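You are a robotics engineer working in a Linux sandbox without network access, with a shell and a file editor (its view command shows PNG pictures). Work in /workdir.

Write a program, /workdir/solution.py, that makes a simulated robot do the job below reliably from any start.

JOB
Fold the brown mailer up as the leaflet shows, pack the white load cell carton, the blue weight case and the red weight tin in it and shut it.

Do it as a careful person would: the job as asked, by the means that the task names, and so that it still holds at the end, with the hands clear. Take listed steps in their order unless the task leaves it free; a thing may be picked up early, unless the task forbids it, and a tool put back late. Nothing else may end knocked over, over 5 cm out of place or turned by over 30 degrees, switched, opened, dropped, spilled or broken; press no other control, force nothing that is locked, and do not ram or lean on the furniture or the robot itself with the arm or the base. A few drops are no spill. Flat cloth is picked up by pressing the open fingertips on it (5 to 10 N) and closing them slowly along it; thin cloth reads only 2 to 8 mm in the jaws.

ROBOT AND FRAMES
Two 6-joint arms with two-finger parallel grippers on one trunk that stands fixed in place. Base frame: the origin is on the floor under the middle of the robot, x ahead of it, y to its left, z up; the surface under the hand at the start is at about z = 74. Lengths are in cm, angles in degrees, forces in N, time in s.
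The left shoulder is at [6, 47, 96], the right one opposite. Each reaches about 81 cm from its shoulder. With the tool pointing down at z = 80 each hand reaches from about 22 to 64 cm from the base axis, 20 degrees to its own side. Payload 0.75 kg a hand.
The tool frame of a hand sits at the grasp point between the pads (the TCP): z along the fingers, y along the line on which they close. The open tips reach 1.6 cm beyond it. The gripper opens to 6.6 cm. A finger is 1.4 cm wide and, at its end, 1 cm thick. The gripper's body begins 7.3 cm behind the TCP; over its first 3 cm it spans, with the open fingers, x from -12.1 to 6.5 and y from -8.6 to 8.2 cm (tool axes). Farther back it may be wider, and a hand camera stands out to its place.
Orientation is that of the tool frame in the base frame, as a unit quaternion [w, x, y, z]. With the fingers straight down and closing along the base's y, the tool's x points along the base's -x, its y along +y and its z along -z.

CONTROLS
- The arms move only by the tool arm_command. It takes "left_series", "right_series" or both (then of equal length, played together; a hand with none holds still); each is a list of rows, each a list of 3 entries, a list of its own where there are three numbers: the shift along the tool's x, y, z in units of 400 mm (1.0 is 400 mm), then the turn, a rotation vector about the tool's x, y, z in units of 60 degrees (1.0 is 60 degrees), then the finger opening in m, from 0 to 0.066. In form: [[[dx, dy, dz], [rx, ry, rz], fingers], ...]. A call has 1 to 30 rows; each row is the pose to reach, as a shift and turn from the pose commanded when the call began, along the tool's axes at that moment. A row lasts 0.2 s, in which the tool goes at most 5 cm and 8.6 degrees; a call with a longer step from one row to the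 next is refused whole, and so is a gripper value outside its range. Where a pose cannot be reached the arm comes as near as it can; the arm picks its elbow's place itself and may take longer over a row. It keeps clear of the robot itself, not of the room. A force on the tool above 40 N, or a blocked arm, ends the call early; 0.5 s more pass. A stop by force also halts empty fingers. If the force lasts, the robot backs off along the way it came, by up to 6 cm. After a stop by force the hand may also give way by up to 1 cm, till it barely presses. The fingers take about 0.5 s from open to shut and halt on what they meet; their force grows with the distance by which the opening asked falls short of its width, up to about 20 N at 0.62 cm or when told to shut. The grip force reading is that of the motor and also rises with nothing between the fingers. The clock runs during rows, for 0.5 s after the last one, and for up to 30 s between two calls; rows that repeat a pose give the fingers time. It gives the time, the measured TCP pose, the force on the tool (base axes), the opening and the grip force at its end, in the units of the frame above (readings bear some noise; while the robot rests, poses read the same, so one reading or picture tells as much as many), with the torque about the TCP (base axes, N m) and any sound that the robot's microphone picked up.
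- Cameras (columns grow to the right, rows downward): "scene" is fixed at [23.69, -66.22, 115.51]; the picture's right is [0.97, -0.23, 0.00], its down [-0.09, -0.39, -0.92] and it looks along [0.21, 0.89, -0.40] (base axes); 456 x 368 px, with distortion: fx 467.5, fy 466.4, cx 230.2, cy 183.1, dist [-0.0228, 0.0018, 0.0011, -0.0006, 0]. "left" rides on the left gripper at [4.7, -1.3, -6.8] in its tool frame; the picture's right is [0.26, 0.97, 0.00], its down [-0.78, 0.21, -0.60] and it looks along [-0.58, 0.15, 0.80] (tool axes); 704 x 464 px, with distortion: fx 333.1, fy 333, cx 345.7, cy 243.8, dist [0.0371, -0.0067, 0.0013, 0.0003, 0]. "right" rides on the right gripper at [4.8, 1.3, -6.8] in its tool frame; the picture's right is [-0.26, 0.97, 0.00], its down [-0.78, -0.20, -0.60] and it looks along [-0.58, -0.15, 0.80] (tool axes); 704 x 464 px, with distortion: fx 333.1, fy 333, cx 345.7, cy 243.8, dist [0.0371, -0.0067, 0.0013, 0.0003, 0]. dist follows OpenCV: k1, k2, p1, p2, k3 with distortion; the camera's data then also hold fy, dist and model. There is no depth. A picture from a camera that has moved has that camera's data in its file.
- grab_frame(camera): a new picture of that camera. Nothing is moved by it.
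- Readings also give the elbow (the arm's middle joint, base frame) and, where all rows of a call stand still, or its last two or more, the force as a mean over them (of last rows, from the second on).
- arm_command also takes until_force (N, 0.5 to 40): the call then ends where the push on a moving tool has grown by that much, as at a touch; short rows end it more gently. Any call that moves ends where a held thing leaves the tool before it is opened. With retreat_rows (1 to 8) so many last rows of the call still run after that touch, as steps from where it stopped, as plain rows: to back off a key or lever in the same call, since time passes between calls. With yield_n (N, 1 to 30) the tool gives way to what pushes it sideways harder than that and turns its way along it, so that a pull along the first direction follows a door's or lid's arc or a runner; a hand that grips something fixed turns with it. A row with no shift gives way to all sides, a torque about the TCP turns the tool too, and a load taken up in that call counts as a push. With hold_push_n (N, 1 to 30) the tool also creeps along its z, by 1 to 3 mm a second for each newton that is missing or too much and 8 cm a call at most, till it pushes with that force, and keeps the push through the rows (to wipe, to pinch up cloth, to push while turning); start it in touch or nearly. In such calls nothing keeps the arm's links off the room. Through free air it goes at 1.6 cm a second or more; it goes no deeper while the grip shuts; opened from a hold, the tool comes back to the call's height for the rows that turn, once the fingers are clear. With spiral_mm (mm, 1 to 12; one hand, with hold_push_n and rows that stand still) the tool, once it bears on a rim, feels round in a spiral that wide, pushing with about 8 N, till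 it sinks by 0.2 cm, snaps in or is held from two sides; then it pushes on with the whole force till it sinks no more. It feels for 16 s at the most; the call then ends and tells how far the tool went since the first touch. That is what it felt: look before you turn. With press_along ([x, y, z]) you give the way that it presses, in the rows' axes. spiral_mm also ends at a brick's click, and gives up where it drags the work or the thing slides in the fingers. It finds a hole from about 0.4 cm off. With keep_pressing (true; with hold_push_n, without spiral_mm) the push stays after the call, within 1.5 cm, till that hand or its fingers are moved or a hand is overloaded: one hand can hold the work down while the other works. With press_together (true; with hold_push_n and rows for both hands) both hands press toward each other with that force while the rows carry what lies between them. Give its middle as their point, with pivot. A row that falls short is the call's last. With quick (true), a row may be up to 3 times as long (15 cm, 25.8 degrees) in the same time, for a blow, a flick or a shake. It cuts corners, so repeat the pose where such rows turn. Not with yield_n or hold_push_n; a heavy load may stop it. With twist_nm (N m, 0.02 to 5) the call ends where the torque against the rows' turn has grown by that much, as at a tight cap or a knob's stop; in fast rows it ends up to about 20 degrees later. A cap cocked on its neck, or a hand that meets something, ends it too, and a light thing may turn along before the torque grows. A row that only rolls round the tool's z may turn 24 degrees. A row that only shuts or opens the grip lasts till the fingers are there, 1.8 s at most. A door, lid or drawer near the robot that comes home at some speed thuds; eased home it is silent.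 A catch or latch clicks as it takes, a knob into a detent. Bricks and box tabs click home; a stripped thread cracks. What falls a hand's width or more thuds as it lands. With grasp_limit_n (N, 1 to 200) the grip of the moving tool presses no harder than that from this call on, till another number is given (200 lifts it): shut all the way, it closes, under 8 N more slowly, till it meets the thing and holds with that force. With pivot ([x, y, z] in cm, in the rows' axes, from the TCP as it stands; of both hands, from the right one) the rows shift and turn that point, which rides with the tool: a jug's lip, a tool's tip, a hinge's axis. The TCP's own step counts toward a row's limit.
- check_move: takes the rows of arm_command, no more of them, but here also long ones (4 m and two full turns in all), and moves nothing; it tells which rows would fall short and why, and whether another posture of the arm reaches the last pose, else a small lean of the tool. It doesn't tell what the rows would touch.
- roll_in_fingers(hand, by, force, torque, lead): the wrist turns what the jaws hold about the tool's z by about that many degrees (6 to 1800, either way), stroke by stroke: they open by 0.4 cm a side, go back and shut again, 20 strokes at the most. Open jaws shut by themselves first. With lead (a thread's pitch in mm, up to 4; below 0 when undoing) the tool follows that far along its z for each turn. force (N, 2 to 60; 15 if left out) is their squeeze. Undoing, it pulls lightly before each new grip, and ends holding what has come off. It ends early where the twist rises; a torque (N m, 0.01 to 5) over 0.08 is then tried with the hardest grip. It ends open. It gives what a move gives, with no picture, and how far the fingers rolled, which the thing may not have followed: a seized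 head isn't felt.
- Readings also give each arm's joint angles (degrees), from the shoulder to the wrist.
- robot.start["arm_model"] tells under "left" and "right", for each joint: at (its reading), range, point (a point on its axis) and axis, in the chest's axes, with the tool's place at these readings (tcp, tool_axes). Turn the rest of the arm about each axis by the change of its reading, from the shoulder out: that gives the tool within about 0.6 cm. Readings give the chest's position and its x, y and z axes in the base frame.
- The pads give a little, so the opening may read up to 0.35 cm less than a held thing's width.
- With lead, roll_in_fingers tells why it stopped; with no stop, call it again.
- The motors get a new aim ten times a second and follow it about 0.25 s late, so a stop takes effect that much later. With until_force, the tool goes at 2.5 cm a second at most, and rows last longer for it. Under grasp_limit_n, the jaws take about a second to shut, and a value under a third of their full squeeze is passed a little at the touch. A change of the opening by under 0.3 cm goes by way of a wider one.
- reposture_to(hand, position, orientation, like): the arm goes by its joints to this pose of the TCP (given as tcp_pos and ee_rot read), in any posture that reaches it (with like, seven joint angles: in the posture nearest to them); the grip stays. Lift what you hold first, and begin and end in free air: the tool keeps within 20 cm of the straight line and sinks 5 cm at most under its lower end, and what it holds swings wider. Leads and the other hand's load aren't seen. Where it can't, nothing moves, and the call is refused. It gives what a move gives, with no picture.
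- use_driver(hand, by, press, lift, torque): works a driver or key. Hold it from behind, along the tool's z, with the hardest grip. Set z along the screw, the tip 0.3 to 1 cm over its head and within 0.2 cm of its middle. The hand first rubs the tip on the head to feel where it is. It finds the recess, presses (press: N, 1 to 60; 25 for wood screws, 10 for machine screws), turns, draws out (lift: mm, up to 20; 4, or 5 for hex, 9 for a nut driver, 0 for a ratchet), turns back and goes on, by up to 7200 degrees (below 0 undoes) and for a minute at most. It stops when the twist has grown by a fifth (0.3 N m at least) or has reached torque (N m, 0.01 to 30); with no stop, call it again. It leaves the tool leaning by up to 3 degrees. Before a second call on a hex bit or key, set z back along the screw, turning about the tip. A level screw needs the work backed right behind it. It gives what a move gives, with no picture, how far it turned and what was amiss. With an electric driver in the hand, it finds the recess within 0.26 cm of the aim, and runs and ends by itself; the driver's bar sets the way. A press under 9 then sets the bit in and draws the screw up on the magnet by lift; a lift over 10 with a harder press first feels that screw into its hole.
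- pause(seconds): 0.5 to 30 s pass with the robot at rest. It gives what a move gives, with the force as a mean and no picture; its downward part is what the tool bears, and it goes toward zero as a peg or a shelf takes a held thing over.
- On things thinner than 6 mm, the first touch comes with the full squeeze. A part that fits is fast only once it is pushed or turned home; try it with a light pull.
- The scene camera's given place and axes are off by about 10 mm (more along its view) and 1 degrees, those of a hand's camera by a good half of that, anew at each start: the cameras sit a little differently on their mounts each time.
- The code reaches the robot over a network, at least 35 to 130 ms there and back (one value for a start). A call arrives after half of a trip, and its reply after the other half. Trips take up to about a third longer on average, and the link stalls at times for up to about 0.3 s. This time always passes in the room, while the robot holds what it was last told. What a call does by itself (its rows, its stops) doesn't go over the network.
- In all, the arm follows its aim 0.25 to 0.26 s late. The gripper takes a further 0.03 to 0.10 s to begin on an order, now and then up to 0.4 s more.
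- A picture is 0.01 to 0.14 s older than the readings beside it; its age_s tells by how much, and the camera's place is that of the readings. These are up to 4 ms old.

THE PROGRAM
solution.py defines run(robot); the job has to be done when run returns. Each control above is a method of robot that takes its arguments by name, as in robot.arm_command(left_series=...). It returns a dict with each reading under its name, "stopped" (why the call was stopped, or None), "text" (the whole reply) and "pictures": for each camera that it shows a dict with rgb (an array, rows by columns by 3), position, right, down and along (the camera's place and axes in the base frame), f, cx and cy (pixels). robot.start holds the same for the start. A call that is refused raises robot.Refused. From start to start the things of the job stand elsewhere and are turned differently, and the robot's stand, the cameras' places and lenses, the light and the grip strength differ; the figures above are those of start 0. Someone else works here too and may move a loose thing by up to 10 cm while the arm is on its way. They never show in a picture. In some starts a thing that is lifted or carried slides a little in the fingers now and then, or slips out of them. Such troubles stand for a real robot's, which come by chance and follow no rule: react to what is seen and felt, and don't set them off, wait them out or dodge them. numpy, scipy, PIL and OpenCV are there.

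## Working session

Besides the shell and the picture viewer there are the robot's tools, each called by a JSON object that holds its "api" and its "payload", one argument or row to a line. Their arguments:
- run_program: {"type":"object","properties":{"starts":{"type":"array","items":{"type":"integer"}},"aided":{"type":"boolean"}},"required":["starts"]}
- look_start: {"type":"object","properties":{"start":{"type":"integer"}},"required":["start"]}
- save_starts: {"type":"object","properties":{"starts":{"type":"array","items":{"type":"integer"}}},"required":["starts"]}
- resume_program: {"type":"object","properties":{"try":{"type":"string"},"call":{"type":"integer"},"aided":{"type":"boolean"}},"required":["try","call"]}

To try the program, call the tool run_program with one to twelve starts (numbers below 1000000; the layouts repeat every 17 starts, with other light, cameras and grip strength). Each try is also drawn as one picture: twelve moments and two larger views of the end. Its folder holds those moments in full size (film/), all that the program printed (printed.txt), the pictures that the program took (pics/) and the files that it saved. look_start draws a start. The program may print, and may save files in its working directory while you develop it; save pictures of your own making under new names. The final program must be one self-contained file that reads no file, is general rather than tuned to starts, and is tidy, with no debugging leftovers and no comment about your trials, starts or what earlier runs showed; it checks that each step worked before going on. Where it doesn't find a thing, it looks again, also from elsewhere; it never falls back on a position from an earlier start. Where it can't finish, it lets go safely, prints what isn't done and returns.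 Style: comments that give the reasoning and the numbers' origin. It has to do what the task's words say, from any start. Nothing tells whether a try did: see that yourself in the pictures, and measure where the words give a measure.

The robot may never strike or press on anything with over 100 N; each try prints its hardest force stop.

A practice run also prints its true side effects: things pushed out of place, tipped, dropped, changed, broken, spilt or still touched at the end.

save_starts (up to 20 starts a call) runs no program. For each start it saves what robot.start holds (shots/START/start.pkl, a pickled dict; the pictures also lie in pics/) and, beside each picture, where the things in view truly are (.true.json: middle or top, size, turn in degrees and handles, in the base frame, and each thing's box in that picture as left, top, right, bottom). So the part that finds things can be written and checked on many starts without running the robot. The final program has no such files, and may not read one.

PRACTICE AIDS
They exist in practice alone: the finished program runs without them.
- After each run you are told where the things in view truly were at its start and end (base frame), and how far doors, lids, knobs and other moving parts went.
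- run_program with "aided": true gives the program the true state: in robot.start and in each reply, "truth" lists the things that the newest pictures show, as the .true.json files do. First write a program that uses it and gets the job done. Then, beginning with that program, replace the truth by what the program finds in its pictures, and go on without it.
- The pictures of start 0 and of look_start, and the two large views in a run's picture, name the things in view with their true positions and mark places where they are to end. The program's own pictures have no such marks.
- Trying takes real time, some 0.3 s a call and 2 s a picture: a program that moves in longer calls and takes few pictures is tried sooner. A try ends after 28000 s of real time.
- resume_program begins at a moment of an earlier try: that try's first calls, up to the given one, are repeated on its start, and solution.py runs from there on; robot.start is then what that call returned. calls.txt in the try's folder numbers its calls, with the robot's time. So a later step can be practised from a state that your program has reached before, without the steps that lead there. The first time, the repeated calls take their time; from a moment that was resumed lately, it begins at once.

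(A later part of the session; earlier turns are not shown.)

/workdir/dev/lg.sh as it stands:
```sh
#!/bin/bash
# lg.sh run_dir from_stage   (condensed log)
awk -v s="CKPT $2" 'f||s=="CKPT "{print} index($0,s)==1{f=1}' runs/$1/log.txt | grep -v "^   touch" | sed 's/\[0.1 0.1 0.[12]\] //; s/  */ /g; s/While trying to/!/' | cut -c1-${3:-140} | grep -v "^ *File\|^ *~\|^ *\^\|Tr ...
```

```bash
cd /workdir; for s in 0 10 13 14 15 16 2 4 6 8; do echo -n "$s: "; dev/lg.sh 065_start$s regauge 200 | awk '/CKPT ears/{exit} {print}' | grep "look\|!" | sed -n '4,$p' | sed 's/.* look [lr]* \[[^]]*\] \[[^ ]* [^ ]* \([^]]*\)\] \[[^]]*\]/h\1/' | tr '\n' '|' | cut -c1-330; echo; done
```

```text
0: h0.5 back 85(1)/84 lid -48(1) Lbear -40 Lwing 11/11 Rbear -12/-40|h0.6 Rbear -19/-40|h-0.3 front 87(1)/87 Lfear -9 Rfear -10/-10 Rbear -16/-40|h-1.  Rbear -17/-40|h-1.  Lbear 89/90 Rbear -20/-34|h-1.  Lfear 94/88 Rbear -20/-34|h-0.7 |h1.3 Lfear 93/87 Rbear 86/86|h1.4 Rfear 88/90|

10: h1.1 back 83(0)/83 lid -49(1)/-47 Lbear -19/-37 Lwing 10/10 Rbear -37/-37|h1.1 Lbear -19/-37|h0.3 front 86(1)/86 Lfear -2 Rfear -2/-2|h0.1 |h0.1 Lbear 88/88|h0.2 Lfear 89/88|h0.1 |h1.8 Rbear 88/84|h1.7 Rfear 92/89|

13: h1.  back 80(0)/79 lid -43(1)/-42 Lbear -15/-25 Lwing 11/11 Rbear -25/-25|h1.  |h0.  front 87(4)/87 Lfear -8/-8 Rfear -7/-8|h-0.4 |h-0.9 Lbear 10/90|h-0.9 Lbear 89/91|h-0.9 Lfear 90/87|h-1.  |h0.2 Rbear 88/87|h-0.  Rfear 87/89|

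14: h0.5 back 83(0)/83 lid -47(1)/-46 Lbear -37/-38 Lwing 8/11 Rbear -26|h0.7 Rbear -28/-38|h-0.2 front 85(1)/85 Lfear -1 Rfear -2/-1 Rbear -28/-38|h-0.8 Rbear -28/-38|h-0.8 Lbear 83/88 Rbear -25/-38|h-0.8 Lfear 89/88 Rbear -25/-38|h-0.9 |h0.4 Rbear 89/85|h0.5 Rfear 87/89|

15: h-1.3 Lwing 48(2)/48|h-0.2 back 82(1)/81 lid -47(1)/-46 Lbear -39 Lwing 12/11 Rbear -21/-38|h-0.2 Rbear -21/-38|h-0.8 front 87(5)/87 Lfear -8/-8 Rfear -7/-8 Rbear -21/-38|h-1.  Rbear -26/-38|h-0.9 Lbear 91/89 Rbear -26/-38|h-0.8 Lfear 91/89 Rbear -26/-38|h-0.9 |h0.8 Rbear 88/87|h0.8 Rfear 90/89|

16: h1.1 back 81(0)/80 lid -45(1) Lbear -21/-20 Lwing 7/9 Rbear -20/-20|h1.3 |h1.2 front 85(1)/85 Lfear -1 Rfear -0/-1|h0.7 |h0.9 Lbear 82/88|h0.9 Lfear 90/87|h0.8 |h1.3 Lbear 82/88 Rbear 87/88|h1.4 Lbear 82/88 Rfear 87/87|

2: h-0.3 back 83(0)/82 lid -49(1)/-48 Lbear -36 Lwing 10/10 Rbear -30/-36|h-0.2 Rbear -30/-36|h-1.3 front 86(5)/86 Lfear -6 Rfear -6/-7|h-2.2 |h-1.7 Lbear 91/90|h-1.7 Lfear 90/88|h-1.7 |h-0.4 Rbear 91/87|h-0.4 Rfear 88/90|

4: h0.7 back 82(0)/81 lid -46(1)/-44 Lbear -38 Lwing 13/11 Rbear -25/-38|h0.9 Rbear -26/-38|h0.3 front 87(3)/87 Lfear -8/-9 Rfear -8/-9|h-0.4 |h-0.2 Lbear 26/88|h-0.3 Lbear 82/88|h-0.3 Lfear 93/89|h-0.5 |h1.8 Rbear 90/86|h1.9 Rfear 88/90|

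6: h0.4 back 84(1)/83 lid -47(1) Lbear -42/-41 Lwing 11/10 Rbear -14/-41|h0.7 Rbear -17/-41|h-0.1 front 86(1)/86 Lfear -4 Rfear -5/-4 Rbear -17/-41|h-0.6 Rbear -18/-41|h-0.6 Lbear 3/90 Rbear -19/-41|h-0.5 Lbear 89/90 Rbear -25/-41|h-0.6 Lfear 89/88 Rbear -25/-41|h-0.7 |h1.4 Rbear 91/85|h1.5 Rfear 90/89|

8: h-3.4 Lwing 50(2)/49|h1.  back 81(1)/80 lid -44(1)/-44 Lbear -28/-26 Lwing 10/10 Rbear -21|h1.  |h0.4 front 87(3)/87 Lfear -8 Rfear -7/-8|h-0.1 |h-0.3 Lbear 87/90|h-0.2 Lfear 87/86|h-0.3 |h0.2 Rbear 87/87|h0.3 Rfear 88/90|
```

```bash
cd /workdir; for s in 0 52 43; do grep -n "fingers missed" -B2 -A3 runs/067_start$s/log.txt | sed 's/  */ /g' | cut -c1-130; echo; done; for s in 16 12 0 20 52 39 41 43 53; do dev/lg.sh 067_start$s wings 220 | grep "look\|press_" | sed 's/ F .* dM/ dM/; s/ e \[[^]]*\]//' | cut -c1-120 | tail -5 | sed -n '1p;3p;5p'; done
```

```text
172- 1151 #491 look r [0.84] [0.1 0.1 0.3] [33.7 -0.6 0.1] [ 0.3 -0.1 0.1] Rwing -0/-27
173- carry red right lean 0 skew 0 w 4.4 [ 55.1 -19.4 48.1] -> [31.4 -3.3] 75
174:While trying to pack the red weight tin: the fingers missed the red weight tin.
175- found [ 63. -20.6 41.1] err[ 0.2 -0. ]
176- 1180 #504 look r [0.75] [0.1 0.1 0.2] [33.7 -0.5 0.1] [ 0.3 -0. 0.1] Rwing -0/-27
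177- carry red right lean 24 skew 0 w 4.4 [ 63. -20.6 41.1] -> [31.4 -3.2] -90

4- found [ 59.2 42.7 150.1] err[ 0.3 -0.6] blue [ 4
5- carry blue right lean 12 skew 0 w 4.4 [ 41. -6.2 137.1] -> [ 57.5 -23. ] 90
6:While trying to move the blue weight case aside: the fingers missed the blue weight case.
7- found [ 44. -12.3 139.3] err[ 0.2 -0.2] red [ 46
8- carry blue right lean 0 skew 0 w 5.6 [ 44. -12.3 139.3] -> [ 57.5 -23. ] -120
9- found [ 57.4 -22.9 60. ] err[ 0.3 -0.2] red [ 46

2-CKPT survey 47 t 106 pics 19 cpu 27
3- carry white right lean 18 skew 0 w 3.4 [56.2 -8.8 14.7] -> [ 57.5 -23. ] 0
4:While trying to move the white load cell carton aside: the fingers missed the white load cell carton.
5- found [ 48. -11.7 14.8] err[-0.4 0.2] blue [ 3
6- carry white right lean 0 skew 0 w 3.4 [ 48. -11.7 14.8] -> [ 57.5 -23. ] 0
7- found [ 57.6 -23.1 179.7] err[-0.4 0.3] blue [ 3

 1515 #610 look rrrr [0.89, 0.93, 0.79, 0.85] [34.9 2. 5.7] [-0.5 -0. -0.3] lid 81(8)/94 tuck 90/84 Rwing 81/89
1529 press_ l [-3.5 0.4 5.3] dM [0.5 0. 0.3] 0 back=88 lid=95 tuck=84
 1577 #625 look lrrr [0.88, 0.81, 0.82, 0.84] [0.1 0. 0.1] [35.1 2. 5.7] [-0.3 -0. -0.3] lid 84(6)/94 Rwing 81/89
 1570 #593 look rrrr [0.75, 0.77, 0.78, 0.79] [34.8 2.4 3.8] [-0.2 -0. -0.2] lid 85(5)/96 tuck 83/83
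1584 press_ l [-3.5 0.3 5.4] dM [0.2 0. 0.2] 0 back=86 lid=96 tuck=82
 1634 #608 look lrrr [0.97, 0.93, 0.9, 0.92] [0.1 0. 0.1] [34.8 2.4 3.9] [-0.2 -0. -0.1] lid 99(7)/96
 1608 #620 look rr [0.9, 0.93] [35.4 2.1 9.5] [ 0.2 -0.1 0.5] lid 103(4)/92 tuck 83/87 Rwing 82/89
1622 press_ l [-3.4 0.3 5.5] dM [-0.2 0.2 -0.5] 0 back=87 lid=96 tuck=83
 1668 #635 look llll [0.86, 0.88, 0.9, 0.91] [35.5 2.2 9.2] [ 0.3 -0.1 0.2] lid 95(10)/95 Rwing 82/89
 1761 #657 look rrrr [0.81, 0.85, 0.92, 0.91] [35.1 2.3 7.2] [0.1 0.1 0.2] lid 89(9)/95 tuck 85/84 Ltop 63/83 Rtop 67/84
1775 press_ l [-3.5 0.4 5.5] dM [-0.1 -0.1 -0.2] 0 back=88 lid=95 tuck=84
 1824 #672 look lllr [0.92, 0.94, 0.9, 0.93] [35. 2.3 7.2] [-0. 0.1 0.2] lid 89(9)/95 Ltop 63/83 Rtop 67/84 Rwing 75/89
 1654 #614 look rr [0.98, 0.98] [35. 2.5 2.3] [ 0.2 -0.3 -0.7] lid 96(3)/93 tuck 82 Rtop 78/85 Rwing 77/89
1669 press_ l [-3.5 0.3 5.5] dM [-0.2 0.3 0.7] 0 back=89 lid=93 tuck=86
 1718 #629 look llrr [0.84, 0.86, 0.84, 0.86] [35. 2.6 2.2] [ 0.2 -0.2 -0.8] lid 86(10)/93 Rtop 78/85 Rwing 75/89
 1678 #623 look rr [0.82, 0.84] [34.6 2.2 6.5] [-0. 0.1 0.5] lid 97(5)/95 tuck 83 Lbear 90/-65 Rwing 75/89
1691 press_ l [-3.3 0.3 5.5] dM [ 0. -0.1 -0.5] 0 back=86 lid=96 tuck=83
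 1743 #638 look lrrr [0.83, 0.84, 0.86, 0.88] [34.5 2.2 6.2] [-0.1 0.1 0.2] lid 88(4)/96 Lbear 90/-65 Rwing 74/89
 1826 #708 look rlrr [0.78, 0.78, 0.73, 0.87] [0.1 0. 0.1] [35.4 3.3 8. ] [-0.1 0.6 1. ] lid 92(10)/94 tuck 82/84
1840 press_ l [-3.4 0.5 5.5] dM [ 0.1 -0.6 -1. ] 0 back=86 lid=96 tuck=82
 1888 #723 look llrr [0.93, 0.83, 0.89, 0.85] [35.2 3.4 8. ] [-0.3 0.7 1. ] lid 93(8)/96
 1604 #620 look llrr [0.94, 0.86, 0.88, 0.7] [34.9 2.3 8. ] [-0.4 0.1 0. ] lid 80(8)/94
1616 press_ l [-3.5 0.5 5.4] dM [ 0.4 -0.1 -0. ] 0 back=88 lid=94 tuck=84
 1659 #633 look lrl [0.86, 0.91, 0.92] [34.9 2.3 8. ] [-0.4 0.1 -0. ] lid 96(3)/94
 1642 #626 look rrrr [0.92, 0.92, 0.8, 0.9] [35.3 2.4 5.4] [-0.1 0.1 0.4] lid 83(10)/94 tuck 89/85 Rwing 76/89
1658 press_ l [-3.6 0.4 5.5] dM [ 0.1 -0.1 -0.4] 0 back=88 lid=94 tuck=85
 1708 #641 look lrrr [0.88, 0.88, 0.86, 0.86] [35.5 2.4 5.5] [0.1 0.1 0.5] lid 95(5)/94 Rwing 75/89
```

```bash
cd /workdir; wc -l src/*; cat dev/b.sh; ls dev; ls runs | tail -20
```

```text
   112 src/10_maths.py
   223 src/20_arm.py
   105 src/30_mailer.py
   104 src/40_space.py
   391 src/50_vision.py
   121 src/55_table.py
   264 src/60_worker.py
   194 src/70_carry.py
   363 src/80_fold.py
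   170 src/85_lid.py
   163 src/90_job.py
  2210 total
#!/bin/bash
# usage: b.sh [ckpt.pkl ...] < script      (dev build: src + hooks + script)
cd /workdir
{ cat src/[0-9]*.py; echo "STATES=["; for f in "$@"; do echo "'$(base64 -w0 $f)',"; done; echo "]"; cat dev/hooks.py; cat; } > solution.py
python -c "import ast;ast.parse(open('solution.py').read())"
for f in "$@"; do python -c "import pickle,numpy;print('$f resume at',pickle.load(open('$f','rb'))['n'])"; done
true
b.sh
base.py
cal4.pkl
cal_004_start4.pkl
cal_045_start10.pkl
cal_045_start14.pkl
cal_045_start3.pkl
carve.py
clr.py
collect.py
core0.py
core1.py
ed.py
exp1.py
exp2.py
exp_common.py
fing.py
fing2.py
fit4.pkl
flat0.py
geo.py
hooks.py
lag.py
lay.py
lay17.py
lg.sh
lid2.py
lid3.py
lidtest.py
maps.py
mk.sh
mont.py
off.py
old_60_job.py
rect.py
selfc.py
steps.py
sw.py
t1.py
t2.py
t3.py
t4.py
t5.py
t6.py
t7.py
t8.py
t9.py
tmp.pkl
top.py
tv.py
vt.py
065_start15
065_start16
065_start2
065_start20
065_start4
065_start6
065_start8
066_start16
067_start0
067_start12
067_start15
067_start16
067_start20
067_start39
067_start4
067_start41
067_start43
067_start45
067_start52
067_start53
```

```bash
cd /workdir; cat src/80_fold.py
```

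```text
# ---------------------------------------------------------------------------------------------- folding the box

# Creased card springs back to two thirds of (peak angle - 10.5) if the peak is held for 20 s. So walls and ears
# are bent to 150 or 165 degrees to stand at 85. Each push needs the other hand to hold the card, in line with it.
DWELL = 20
WING_GRIP = pose((18, 9.6, CARD / 2), turn(EZ * -10) @ tool(0, 90, 90))
# For each push: the holding hand, its spot on the card, its orientation (out of the other's way) and force.
HOLDS = {'left wing': ('right', (13.2, -5.5), tool(50, 35, -130), 12),
         'back': ('right', (-3.5, -5), tool(90, 25, -165), 15),
         'front': ('right', (2, -10), tool(68, 33, -78), 15),
         'left': ('right', (-0.8, -4.5), tool(170, 18, -95), 15),
         'right': ('left', (0, 4), tool(90, 22, 92), 13)}
EAR_PUSHES = {'left back ear': tool(-170, 38, 115), 'left front ear': tool(-198, 30, 90),
              'right back ear': tool(140, 33, -115), 'right front ear': tool(170, 30, -90)}


def sideways(hand, angle):
    """The direction that leads out to the hand's side of the mailer and rises by the angle."""
    return vec(0, SIDE[hand] * cos_sin(angle)[0], cos_sin(angle)[1])


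def side_root(hand):
    return PANELS[f'{hand} outer'].hinge


def straddle(hand, height, lean, grip, push, wall=90):
    """A row with the outer fingertip that high on the side wall, which stands at the given angle; the hand
    leans outward and bears down with push. The finished wall is 0.95 thick."""
    corner = side_root(hand) + sideways(hand, wall) * (height - CARD / 2) + sideways(hand, wall - 90) * CARD / 2
    return Row(pose(corner - sideways(hand, -lean) * max(grip, 0.95) / 2, tool(0, lean, 90 * SIDE[hand])), grip, -push * EZ)


class Folder(Carrier):
    """Slides the blank into place and folds its walls. Poses and loads here are in the mailer's frame."""

    def work(self, hand, rows):
        """Play rows while the holding hand bears the reaction; where that hand gives way, the mailer has too."""
        M = self.mailer.pose
        loads = [np.zeros(6) if row.load is None else np.resize(np.r_[row.load, 0, 0, 0], 6) for row in rows]
        loads = [(load.reshape(2, 3) @ M[:3, :3].T).ravel() for load in loads]
        series = {hand: [Row(M @ row.pose, row.grip, load) for row, load in zip(rows, loads)]}
        held = self.held
        if held:
            series[held.hand] = [Row(held.pose, 0, -held.force * EZ - load[:3] * vec(1, 1, 0)) for load in loads]
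        finished = self.play(series)
        if held:
            self.held = held._replace(tip=self.tip(held.hand)[:3, 3])
            self.mailer.place = self.mailer.place + (self.held.tip - held.tip) * vec(1, 1, 0)
        return finished

    def tow(self, place):
        """One stroke of sliding the blank under pressed fingertips: one hand shifts it, two also turn it.

        The card creeps under the fingers and follows some 88 % of their way.
        """
        centre, goal = (apply(flat_pose(*p), BLANK_CENTRE) for p in (self.mailer.place, place))
        way, swing = (goal - centre) / 0.88, np.clip(wrap(place[2] - self.mailer.place[2]) / 0.88, -45, 45)
        if np.linalg.norm(way) > 4 or abs(swing) < 2.5:
            swing, spots = 0, {'left' if centre[1] > 0 else 'right': centre}
        else:
            spots = {hand: min(self.inner_points(), key=lambda p: np.linalg.norm(
                p - centre - turn(EZ * -swing / 2) @ vec(0, 11.5 * SIDE[hand], 0))) for hand in HANDS}
        self.stand_by(*(set(HANDS) - set(spots)))
        landed = {}
        for hand, spot in spots.items():
            R = tool(0, 10 if len(spots) == 2 else 0, 130 * SIDE[hand])
            T = pose((*spot[:2], TABLE + CARD + support(R, EZ)), R)
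            self.fly(hand, shift(0, 0, 4) @ T, 0)
            landed[hand] = self.touch(hand, T, 7)
        series, count = {}, math.ceil((np.linalg.norm(way) + abs(swing) / 5) / 0.6)
        for hand, T in landed.items():
            path = [T[:3, 3] + way * s + (turn(EZ * swing * s) - np.eye(3)) @ (T[:3, 3] - centre) for s in steps(0, 1, count)]
            drags = unit(np.diff([T[:3, 3], *path], axis=0)) * 2.5  # the table's friction
            series[hand] = [Row(pose(p, T[:3, :3]), 0, drag - 7 * EZ) for p, drag in zip(path, drags)]
            series[hand] += [series[hand][-1]._replace(load=-7 * EZ)] * 2
        self.play(series)
        self.play({hand: self.line(hand, [shift(0, 0, 1) @ self.aim(hand)], pace=0.3)
                   + [Row(shift(0, 0, 4) @ self.aim(hand), 0)] for hand in landed})
        heading = self.mailer.place[2] + swing * 0.88
        self.mailer.place = np.r_[(centre + way * 0.88 - turn(EZ * heading) @ BLANK_CENTRE)[:2], heading]

    def inner_points(self):
        """Points of the blank that have card all round them for 2 cm."""
        card = self.mailer.points()
        ring = np.c_[BEARINGS[::3] * 2.6, np.zeros(12)]
        return card[cKDTree(card).query(card[:, None] + ring)[0].max(1) < 0.65]

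    def catch_edge(self, hand, T, outward):
        """Slide a fingertip along the table up to the card's edge, and press it there so that friction can lift it."""
        def at(out, up=0.0):
            return self.mailer.pose @ shift(*(outward * out + EZ * up)) @ T

        self.fly(hand, at(0.7, 4), 0)
        level = self.touch(hand, at(0.7), 2)[2, 3] - at(0.7)[2, 3]
        n, before = self.mailer.pose[:3, :3] @ outward, -0.7
        for force in (3, 4.5, 6, 7.5):  # the table's friction may stop the finger short
            self.move(hand, at(-0.1, level), pace=0.4, rest=2, load=-force * n - 2 * EZ)
            depth = (at(0)[:3, 3] - self.tip(hand)[:3, 3]) @ n
            if depth > 0.1 or (depth > -0.3 and depth - before < 0.08):
                break
            before = depth
        self.play({hand: [Row(at(-0.1, level + 0.12 * s), 0, -(force + (3 - force) * s) * n - 2 * (1 - s) * EZ)
                          for s in np.linspace(0, 1, 10)]})

    def swing(self, hand, stance, hinge, axis, angles, width):
        """Bend a crease through the angles. stance(angle) gives the hand's pose, the point pushed and a preload.

        The arms are soft, so the crease's resistance (0.025 N cm a degree and cm, less than half of that once
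        it yields at 10.5 degrees) is allowed for, and more is added while the finger lags.
        """
        def row(angle):
            T, point, preload = stance(angle)
            tangent = np.cross(axis, point - hinge)
            moment = 0.025 * width * max(0, min(angle, 10.5 + 0.445 * (angle - 10.5)))
            force = unit(tangent) * np.clip(moment / np.linalg.norm(tangent) + extra, -2, 14) + preload
            return Row(T, 0, np.r_[force, np.cross(point - T[:3, 3], force)])

        extra = 0
        for start, end in zip(angles, angles[1:]):
            count = math.ceil(max(2, abs(end - start) / 4, gap(stance(start)[0], stance(end)[0])[0] / 0.8))
            self.work(hand, [row(angle) for angle in steps(start, end, count)])
            T, point, _ = stance(end)
            reached = apply(inv(self.mailer.pose) @ self.tip(hand) @ inv(T), point)
            extra += 1.5 * (point - reached) @ unit(np.cross(axis, point - hinge))

    def lift_flap(self, hand, name, spot, bearing, length, width, yaw, peak):
        """Raise a flat flap by friction on its edge, slip the finger under it, and bend it over to the peak angle."""
        outward, hinge = vec(*cos_sin(bearing), 0), vec(*spot, CARD / 2)

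        def way(angle):
            return outward * cos_sin(angle)[0] + EZ * cos_sin(angle)[1]

        def stance(angle):
            lean = np.interp(angle, (15, 60, 150), (0, 25, 35))
            depth = np.interp(angle, (0, 30, 45, 65, 85), (0, 0.1, 0.3, 0.9, 1.3))
            on_edge = angle + lean < 90  # first the finger's side meets the edge, then its end meets the flap's face
            point = hinge + way(angle - 90) * CARD / 2 + way(angle) * (length - depth * (not on_edge))
            corner = point - way(90 - lean) * depth * on_edge
            return (pose(corner + way(-lean) * 0.9, tool(yaw, lean, bearing)), point,
                    -way(angle) * np.interp(angle, (45, 70), (3, 0)))

        start = self.mailer.angles[name] - 12
        if start < 15:
            start = 1.5
            self.catch_edge(hand, stance(0)[0], outward)
        else:
            self.fly(hand, self.mailer.pose @ shift(*(outward * 2.5 + EZ)) @ stance(start)[0], 0)
            self.move(hand, self.mailer.pose @ stance(start)[0], pace=0.8)
        self.swing(hand, stance, hinge, np.cross(outward, EZ), [*np.arange(start, peak - 4, 10), peak, peak], width)
        if peak > 100:
            self.wait(DWELL)
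        self.work(hand, [Row(stance(angle)[0], 0) for angle in np.arange(peak - 5, 0.55 * peak - 12, -5)])
        self.move(hand, shift(*(self.mailer.pose[:3, :3] @ outward * 2 + 6 * EZ)) @ self.aim(hand))

    def lift_wing(self):
        """The lid's left wing is raised first, as a handle: the back wall has no free edge of its own."""
        self.hold(*HOLDS['left wing'])
        self.outcomes = [{'left wing': 45}, {'left wing': 5}]
        self.lift_flap('left', 'left wing', (18.1, 7.7), 90, 4.85, 10, 0, 98)

    def raise_back(self):
        """Pinch the wing and carry it so that the back wall bends over while the lid folds away behind it."""
        wing = self.mailer.angles['left wing']
        course = np.array([(0, 0, max(wing, 48)), (20, 0, 35), (40, 0, 20), (60, 0, 10), (100, -5, 0), (115, -17, 0),
                           (130, -40, 0), (155, -80, 0), (165, -92, 0)])  # back wall, lid and wing; the hand stays above the walls

        def grip_at(back, lid, wing):
            return frames({'back': back, 'lid': lid, 'left wing': wing})['left wing'] @ WING_GRIP

        def stance(back):
            lid, wing = (np.interp(back, course[:, 0], column) for column in course.T[1:])
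            return grip_at(back, lid, wing), apply(frames({'back': back})['back'], (11.42, 5, CARD / 2)), np.zeros(3)

        self.hold(*HOLDS['back'], 'left wing')
        start, wing = max(0, self.mailer.angles['back']), self.mailer.angles['left wing']
        # Over the table the hand cannot lie flatter than a wing at 48 degrees; it is lowered to meet a flatter one.
        steep = max(wing, 48 - start)
        T = self.mailer.pose @ grip_at(start, self.mailer.angles['lid'], steep)
        face = self.mailer.frames({'left wing': steep})['left wing'][:3, 2]
        under = shift(*face * math.radians(wing - steep) * 4.8) @ T
        self.fly('left', under @ shift(0, 0, -5), 2.4)
        self.move('left', under @ shift(0, 0, -3.5), rest=1, free=True)
        self.move('left', under @ shift(0, 0, -2), T, pace=0.7, rest=1)
        self.jaws('left', 0)
        if self.width('left') < 0.08:
            raise Snag('the fingers missed the wing')
        self.outcomes = [{'back': 86, 'lid': -48, 'left wing': 8, 'left back ear': -25, 'right back ear': -25},
                         {'back': 20, 'lid': 0, 'left wing': 30}]
        self.swing('left', stance, PANELS['back'].hinge, PANELS['back'].axis, [*np.arange(start, 161, 10), 165, 165], 17)
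        self.wait(DWELL)
        self.move('left', *[self.mailer.pose @ grip_at(*angles) for angles in steps(course[-1], (86, -48, 8), 4)], pace=0.7)
        self.release('right')
        self.move('left', flat_pose(*FOLD + (0.3, 0, 0)) @ grip_at(86, -48, 8), pace=0.7, rest=1)
        self.mailer.place = FOLD.copy()
        self.jaws('left', 3)
        self.move('left', self.aim('left') @ shift(0, 0, -6), pace=1)

    def raise_front(self):
        self.hold(*HOLDS['front'])
        self.outcomes = [{'front': 85, 'left front ear': 0, 'right front ear': 0}, {'front': 5}]
        self.lift_flap('left', 'front', (-5.65, -6), 180, 5.7, 17, -90, 152)

    def fold_ear(self, name):
        """Push the ear round with a fingertip, low down so that its wall is not bent along."""
        hand, wall, _ = name.split()
        self.hold(*HOLDS[hand])
        F, R = frames(self.mailer.angles)[wall], EAR_PUSHES[name]
        hinge = apply(F, PANELS[name].hinge + EX * (5.65 + 1.6) * (1 if wall == 'back' else -1))
        axis = F[:3, :3] @ PANELS[name].axis

        def stance(angle):
            spoke = turn(axis * angle) @ EY * SIDE[hand]
            face = np.cross(spoke, axis)
            return pose(hinge + 3.7 * spoke + face * (support(R, face) + CARD / 2), R), hinge + 3.7 * spoke, np.zeros(3)

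        start = self.mailer.angles[name] - 15
        T = self.mailer.pose @ stance(start)[0]
        self.fly(hand, shift(0, 4 * SIDE[hand], 2) @ T if start < 15 else shift(0, 0, 6) @ T, 0)
        self.move(hand, T, pace=1.5, free=True)
        self.outcomes = [{name: 87}, {name: 10}]
        self.swing(hand, stance, hinge, axis, [start, *np.arange(start + 30, 140, 20), 148, 148], 5.3)
        self.wait(DWELL)
        self.work(hand, [Row(stance(angle)[0], 0) for angle in range(142, 75, -6)])
        self.move(hand, shift(0, 2 * SIDE[hand], 8) @ self.aim(hand), pace=1.5)

    def pinch_wall(self, hand, R=tool(), x=0.0):
        """Grip the finished double wall on the hand's own side."""
        T = self.mailer.at((x, 8.5 * SIDE[hand], 2.5), R)
        self.fly(hand, shift(0, 0, 6) @ T, 3)
        self.move(hand, T, pace=1.2, rest=1)
        self.jaws(hand, 0)
        if not 0.5 < self.width(hand) < 1.6:  # two layers and their gap measure 0.95
            raise Snag('the fingers missed the wall')
        return T

    def hold_for_side(self, hand):
        if hand == 'right':
            self.hold(*HOLDS['right'])
        elif not (self.held and self.width(self.held.hand) > 0.5):
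            self.release(*HANDS)
            self.stand_by('left')
            self.held = Hold('right', self.pinch_wall('right'), 8, self.tip('right')[:3, 3])
            self.confirm()

    def raise_side(self, hand, start):
        """Lift the side flap by its edge, raise the outer wall, and push the inner wall over it till it lies level.

        The course is counted by the inner wall's total turn: flat at 0, upright at 90, level over the floor at 180.
        """
        s = SIDE[hand]

        def resistance(angle):
            return 7.5 * min(1, angle / 12) * (1 + angle / 300)  # N cm for these 11 cm creases

        def stance(total):
            raised = np.interp(total, (50, 141), (0, 91))  # the outer wall; the two creases above it share the rest
            rolled = (total - raised) * 0.53
            hinge = side_root(hand) + 5.83 * sideways(hand, raised) + 0.65 * sideways(hand, raised + rolled)
            along, face = sideways(hand, total), sideways(hand, total - 90)
            lean = max(np.interp(total, (8, 35, 70, 120, 170), (0, 40, 40, 20, 15)), 0.7 * (91 - raised) * (total > 120))
            depth, on_edge = np.interp(total, (0, 20, 30, 50), (0, 0.1, 0.3, 2.8)), total + lean < 90
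            point = hinge + face * CARD / 2 + along * (5.48 - depth * (not on_edge))
            # The touch passes from the inner finger's back over its 0.9 cm wide end to the edge of its pad.
            across = sideways(hand, -lean)
            corner = point - sideways(hand, 90 - lean) * depth * on_edge + across * np.interp(total + lean, (160, 200), (0.9, 0))
            grip = np.interp(total, (105, 165), (0, 4.6))
            push = resistance(total - raised - rolled) / ((point - hinge) @ along)
            levers = s * np.cross(point - side_root(hand), [-face, along])[:, 0]
            rub = np.clip((1.2 * resistance(raised) - push * levers[0]) / max(levers[1], 1), 0, push) * (total > 60)
            force = along * (rub - np.interp(total, (35, 55), (3, 0))) - face * push
            return pose(corner + across * grip / 2, tool(0, lean, 90 * s)), grip, force, point

        def row(total):
            T, grip, force, point = stance(total)
            return Row(T, grip, np.r_[force + extra, np.cross(point - T[:3, 3], force + extra)])

        if start > 30:  # its edge is already off the table
            start = 50
            self.fly(hand, self.mailer.pose @ shift(0, 5 * s, 1) @ stance(50)[0], 0)
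            self.move(hand, self.mailer.pose @ stance(50)[0], pace=0.8)
        else:
            start = 1.5
            self.catch_edge(hand, stance(0)[0], sideways(hand, 0))
        self.expect_side(hand)
        extra = np.zeros(3)
        for end in range(int(start) // 10 * 10 + 10, 191, 10):
            self.work(hand, [row(total) for total in steps(start, end, 5 if end < 55 else 3)])
            lag = stance(end)[0][:3, 3] - (inv(self.mailer.pose) @ self.tip(hand))[:3, 3]
            start, extra = end, np.clip(extra + lag * vec(1, end > 55, 0), -3, 3)

    def stroke(self, hand, *stations):
        """Go with the jaws astride a side wall through stations as straddle() takes them."""
        for station in stations:
            goal = straddle(hand, *station)
            for _ in range(3):  # the robot ends a call when card slips between the pads, as it is meant to here
                A, grip = inv(self.mailer.pose) @ self.aim(hand), self.arm[hand].grip
                if self.work(hand, [Row(blend(A, goal.pose, s), grip + (goal.grip - grip) * s, goal.load)
                                    for s in steps(0, 1, 4)]):
                    break
            if self.tip(hand)[2, 3] - self.aim(hand)[2, 3] > 1.5:
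                raise Snag(f'the {hand} wall does not roll in')

    def expect_side(self, hand):
        """A side wall ends locked, sprung back after a roll, or still flat."""
        names = [f'{hand} {part}' for part in ('outer', 'top', 'inner')]
        self.outcomes = [dict(zip(names, angles)) for angles in ((90, 83, 97), (52, 52, 55), (5, 5, 5))]

    def roll_side(self, hand):
        """Raise a side wall, roll its inner half down between the jaws, and lock the tabs in the floor."""
        self.hold_for_side(hand)
        if self.mailer.angles[f'{hand} outer'] > 20:
            self.look(f'{hand} outer')
        outer, top, inner = (self.mailer.angles[f'{hand} {part}'] for part in ('outer', 'top', 'inner'))
        self.heard = ''
        if outer + top + inner < 125:
            self.raise_side(hand, outer + top + inner)
        else:  # it has sprung back: the outer finger alone stands it up, or the inner wall would catch the ears
            T = self.mailer.pose @ straddle(hand, 4.7, 45, 6.4, 0, outer - 12).pose
            self.fly(hand, T @ shift(0, 0, -5), 6.4)
            self.move(hand, T, pace=1, free=True)
            self.expect_side(hand)
            self.stroke(hand, *[(4.7, 45, 6, 0, wall) for wall in steps(outer - 12, 68, 2)], (4.8, 38, 5, 0, 80),
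                        (4.9, 30, 4, 0, 90))
        self.latch(hand)

    def latch(self, hand):
        """Push the inner wall down and shut the jaws low on the two walls, which scrapes the tabs over the floor to
        their slots; bearing down any earlier would jam them. Then bear down, and ease the grip so that the pads
        slide and drag the tabs in."""
        self.stroke(hand, (4.3, 15, 3.7, 4, 88))
        self.stand_by(OTHER[hand])  # the jaws guide the box now, and lower down the two hands' rails would meet
        self.stroke(hand, (3.6, 12, 3.6, 4, 90), (2.5, 6, 3.5, 3, 91), (1.5, 0, 3.2, 1), (1.4, 0, 2.3, 0),
                    (1.6, 0, 1.3, 0), (1.6, 0, 0.3, 0))
        for station in ((1.6, 0, 0.3, 10), (1.6, 0, 0.3, 20), (1.4, 0, 0.8, 20)):
            if self.heard.count('click') < 2 and self.width(hand) < 1.4:
                self.stroke(hand, station)
        self.stroke(hand, (1.4, 0, 1.3, 2))
        self.jaws(hand, 6.6)  # wide, or a wall that springs back would lift the box with the hand
        self.move(hand, shift(0, SIDE[hand], 8) @ self.aim(hand), pace=1.2)

    def press_ridge(self, hand):
        """Tabs that only stand over their slots go home when the wall's top is pressed."""
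        def at(height):
            return self.mailer.at((0, 8.4 * SIDE[hand], height), tool(0, 8, 90 * SIDE[hand]))

        self.fly(hand, at(9), 0)
        self.move(hand, at(6.6), pace=0.5)
        for force in (10, 16):
            self.move(hand, at(6.1), load=-force * EZ, rest=3)
        self.rise(hand, 4)

    def drag(self, place):
        """Move the box by one of its finished walls."""
        hand = 'right' if self.mailer.place[1] < 9 else 'left'
        self.release(*HANDS)
        self.stand_by(OTHER[hand])
        grip = inv(self.mailer.pose) @ self.pinch_wall(hand, tool(0, 10, 180), -1)
        self.move(hand, flat_pose(*place) @ grip, pace=0.8, rest=1)
        self.mailer.place = place.copy()
        self.jaws(hand, 2.5)
        self.rise(hand, 7)
```

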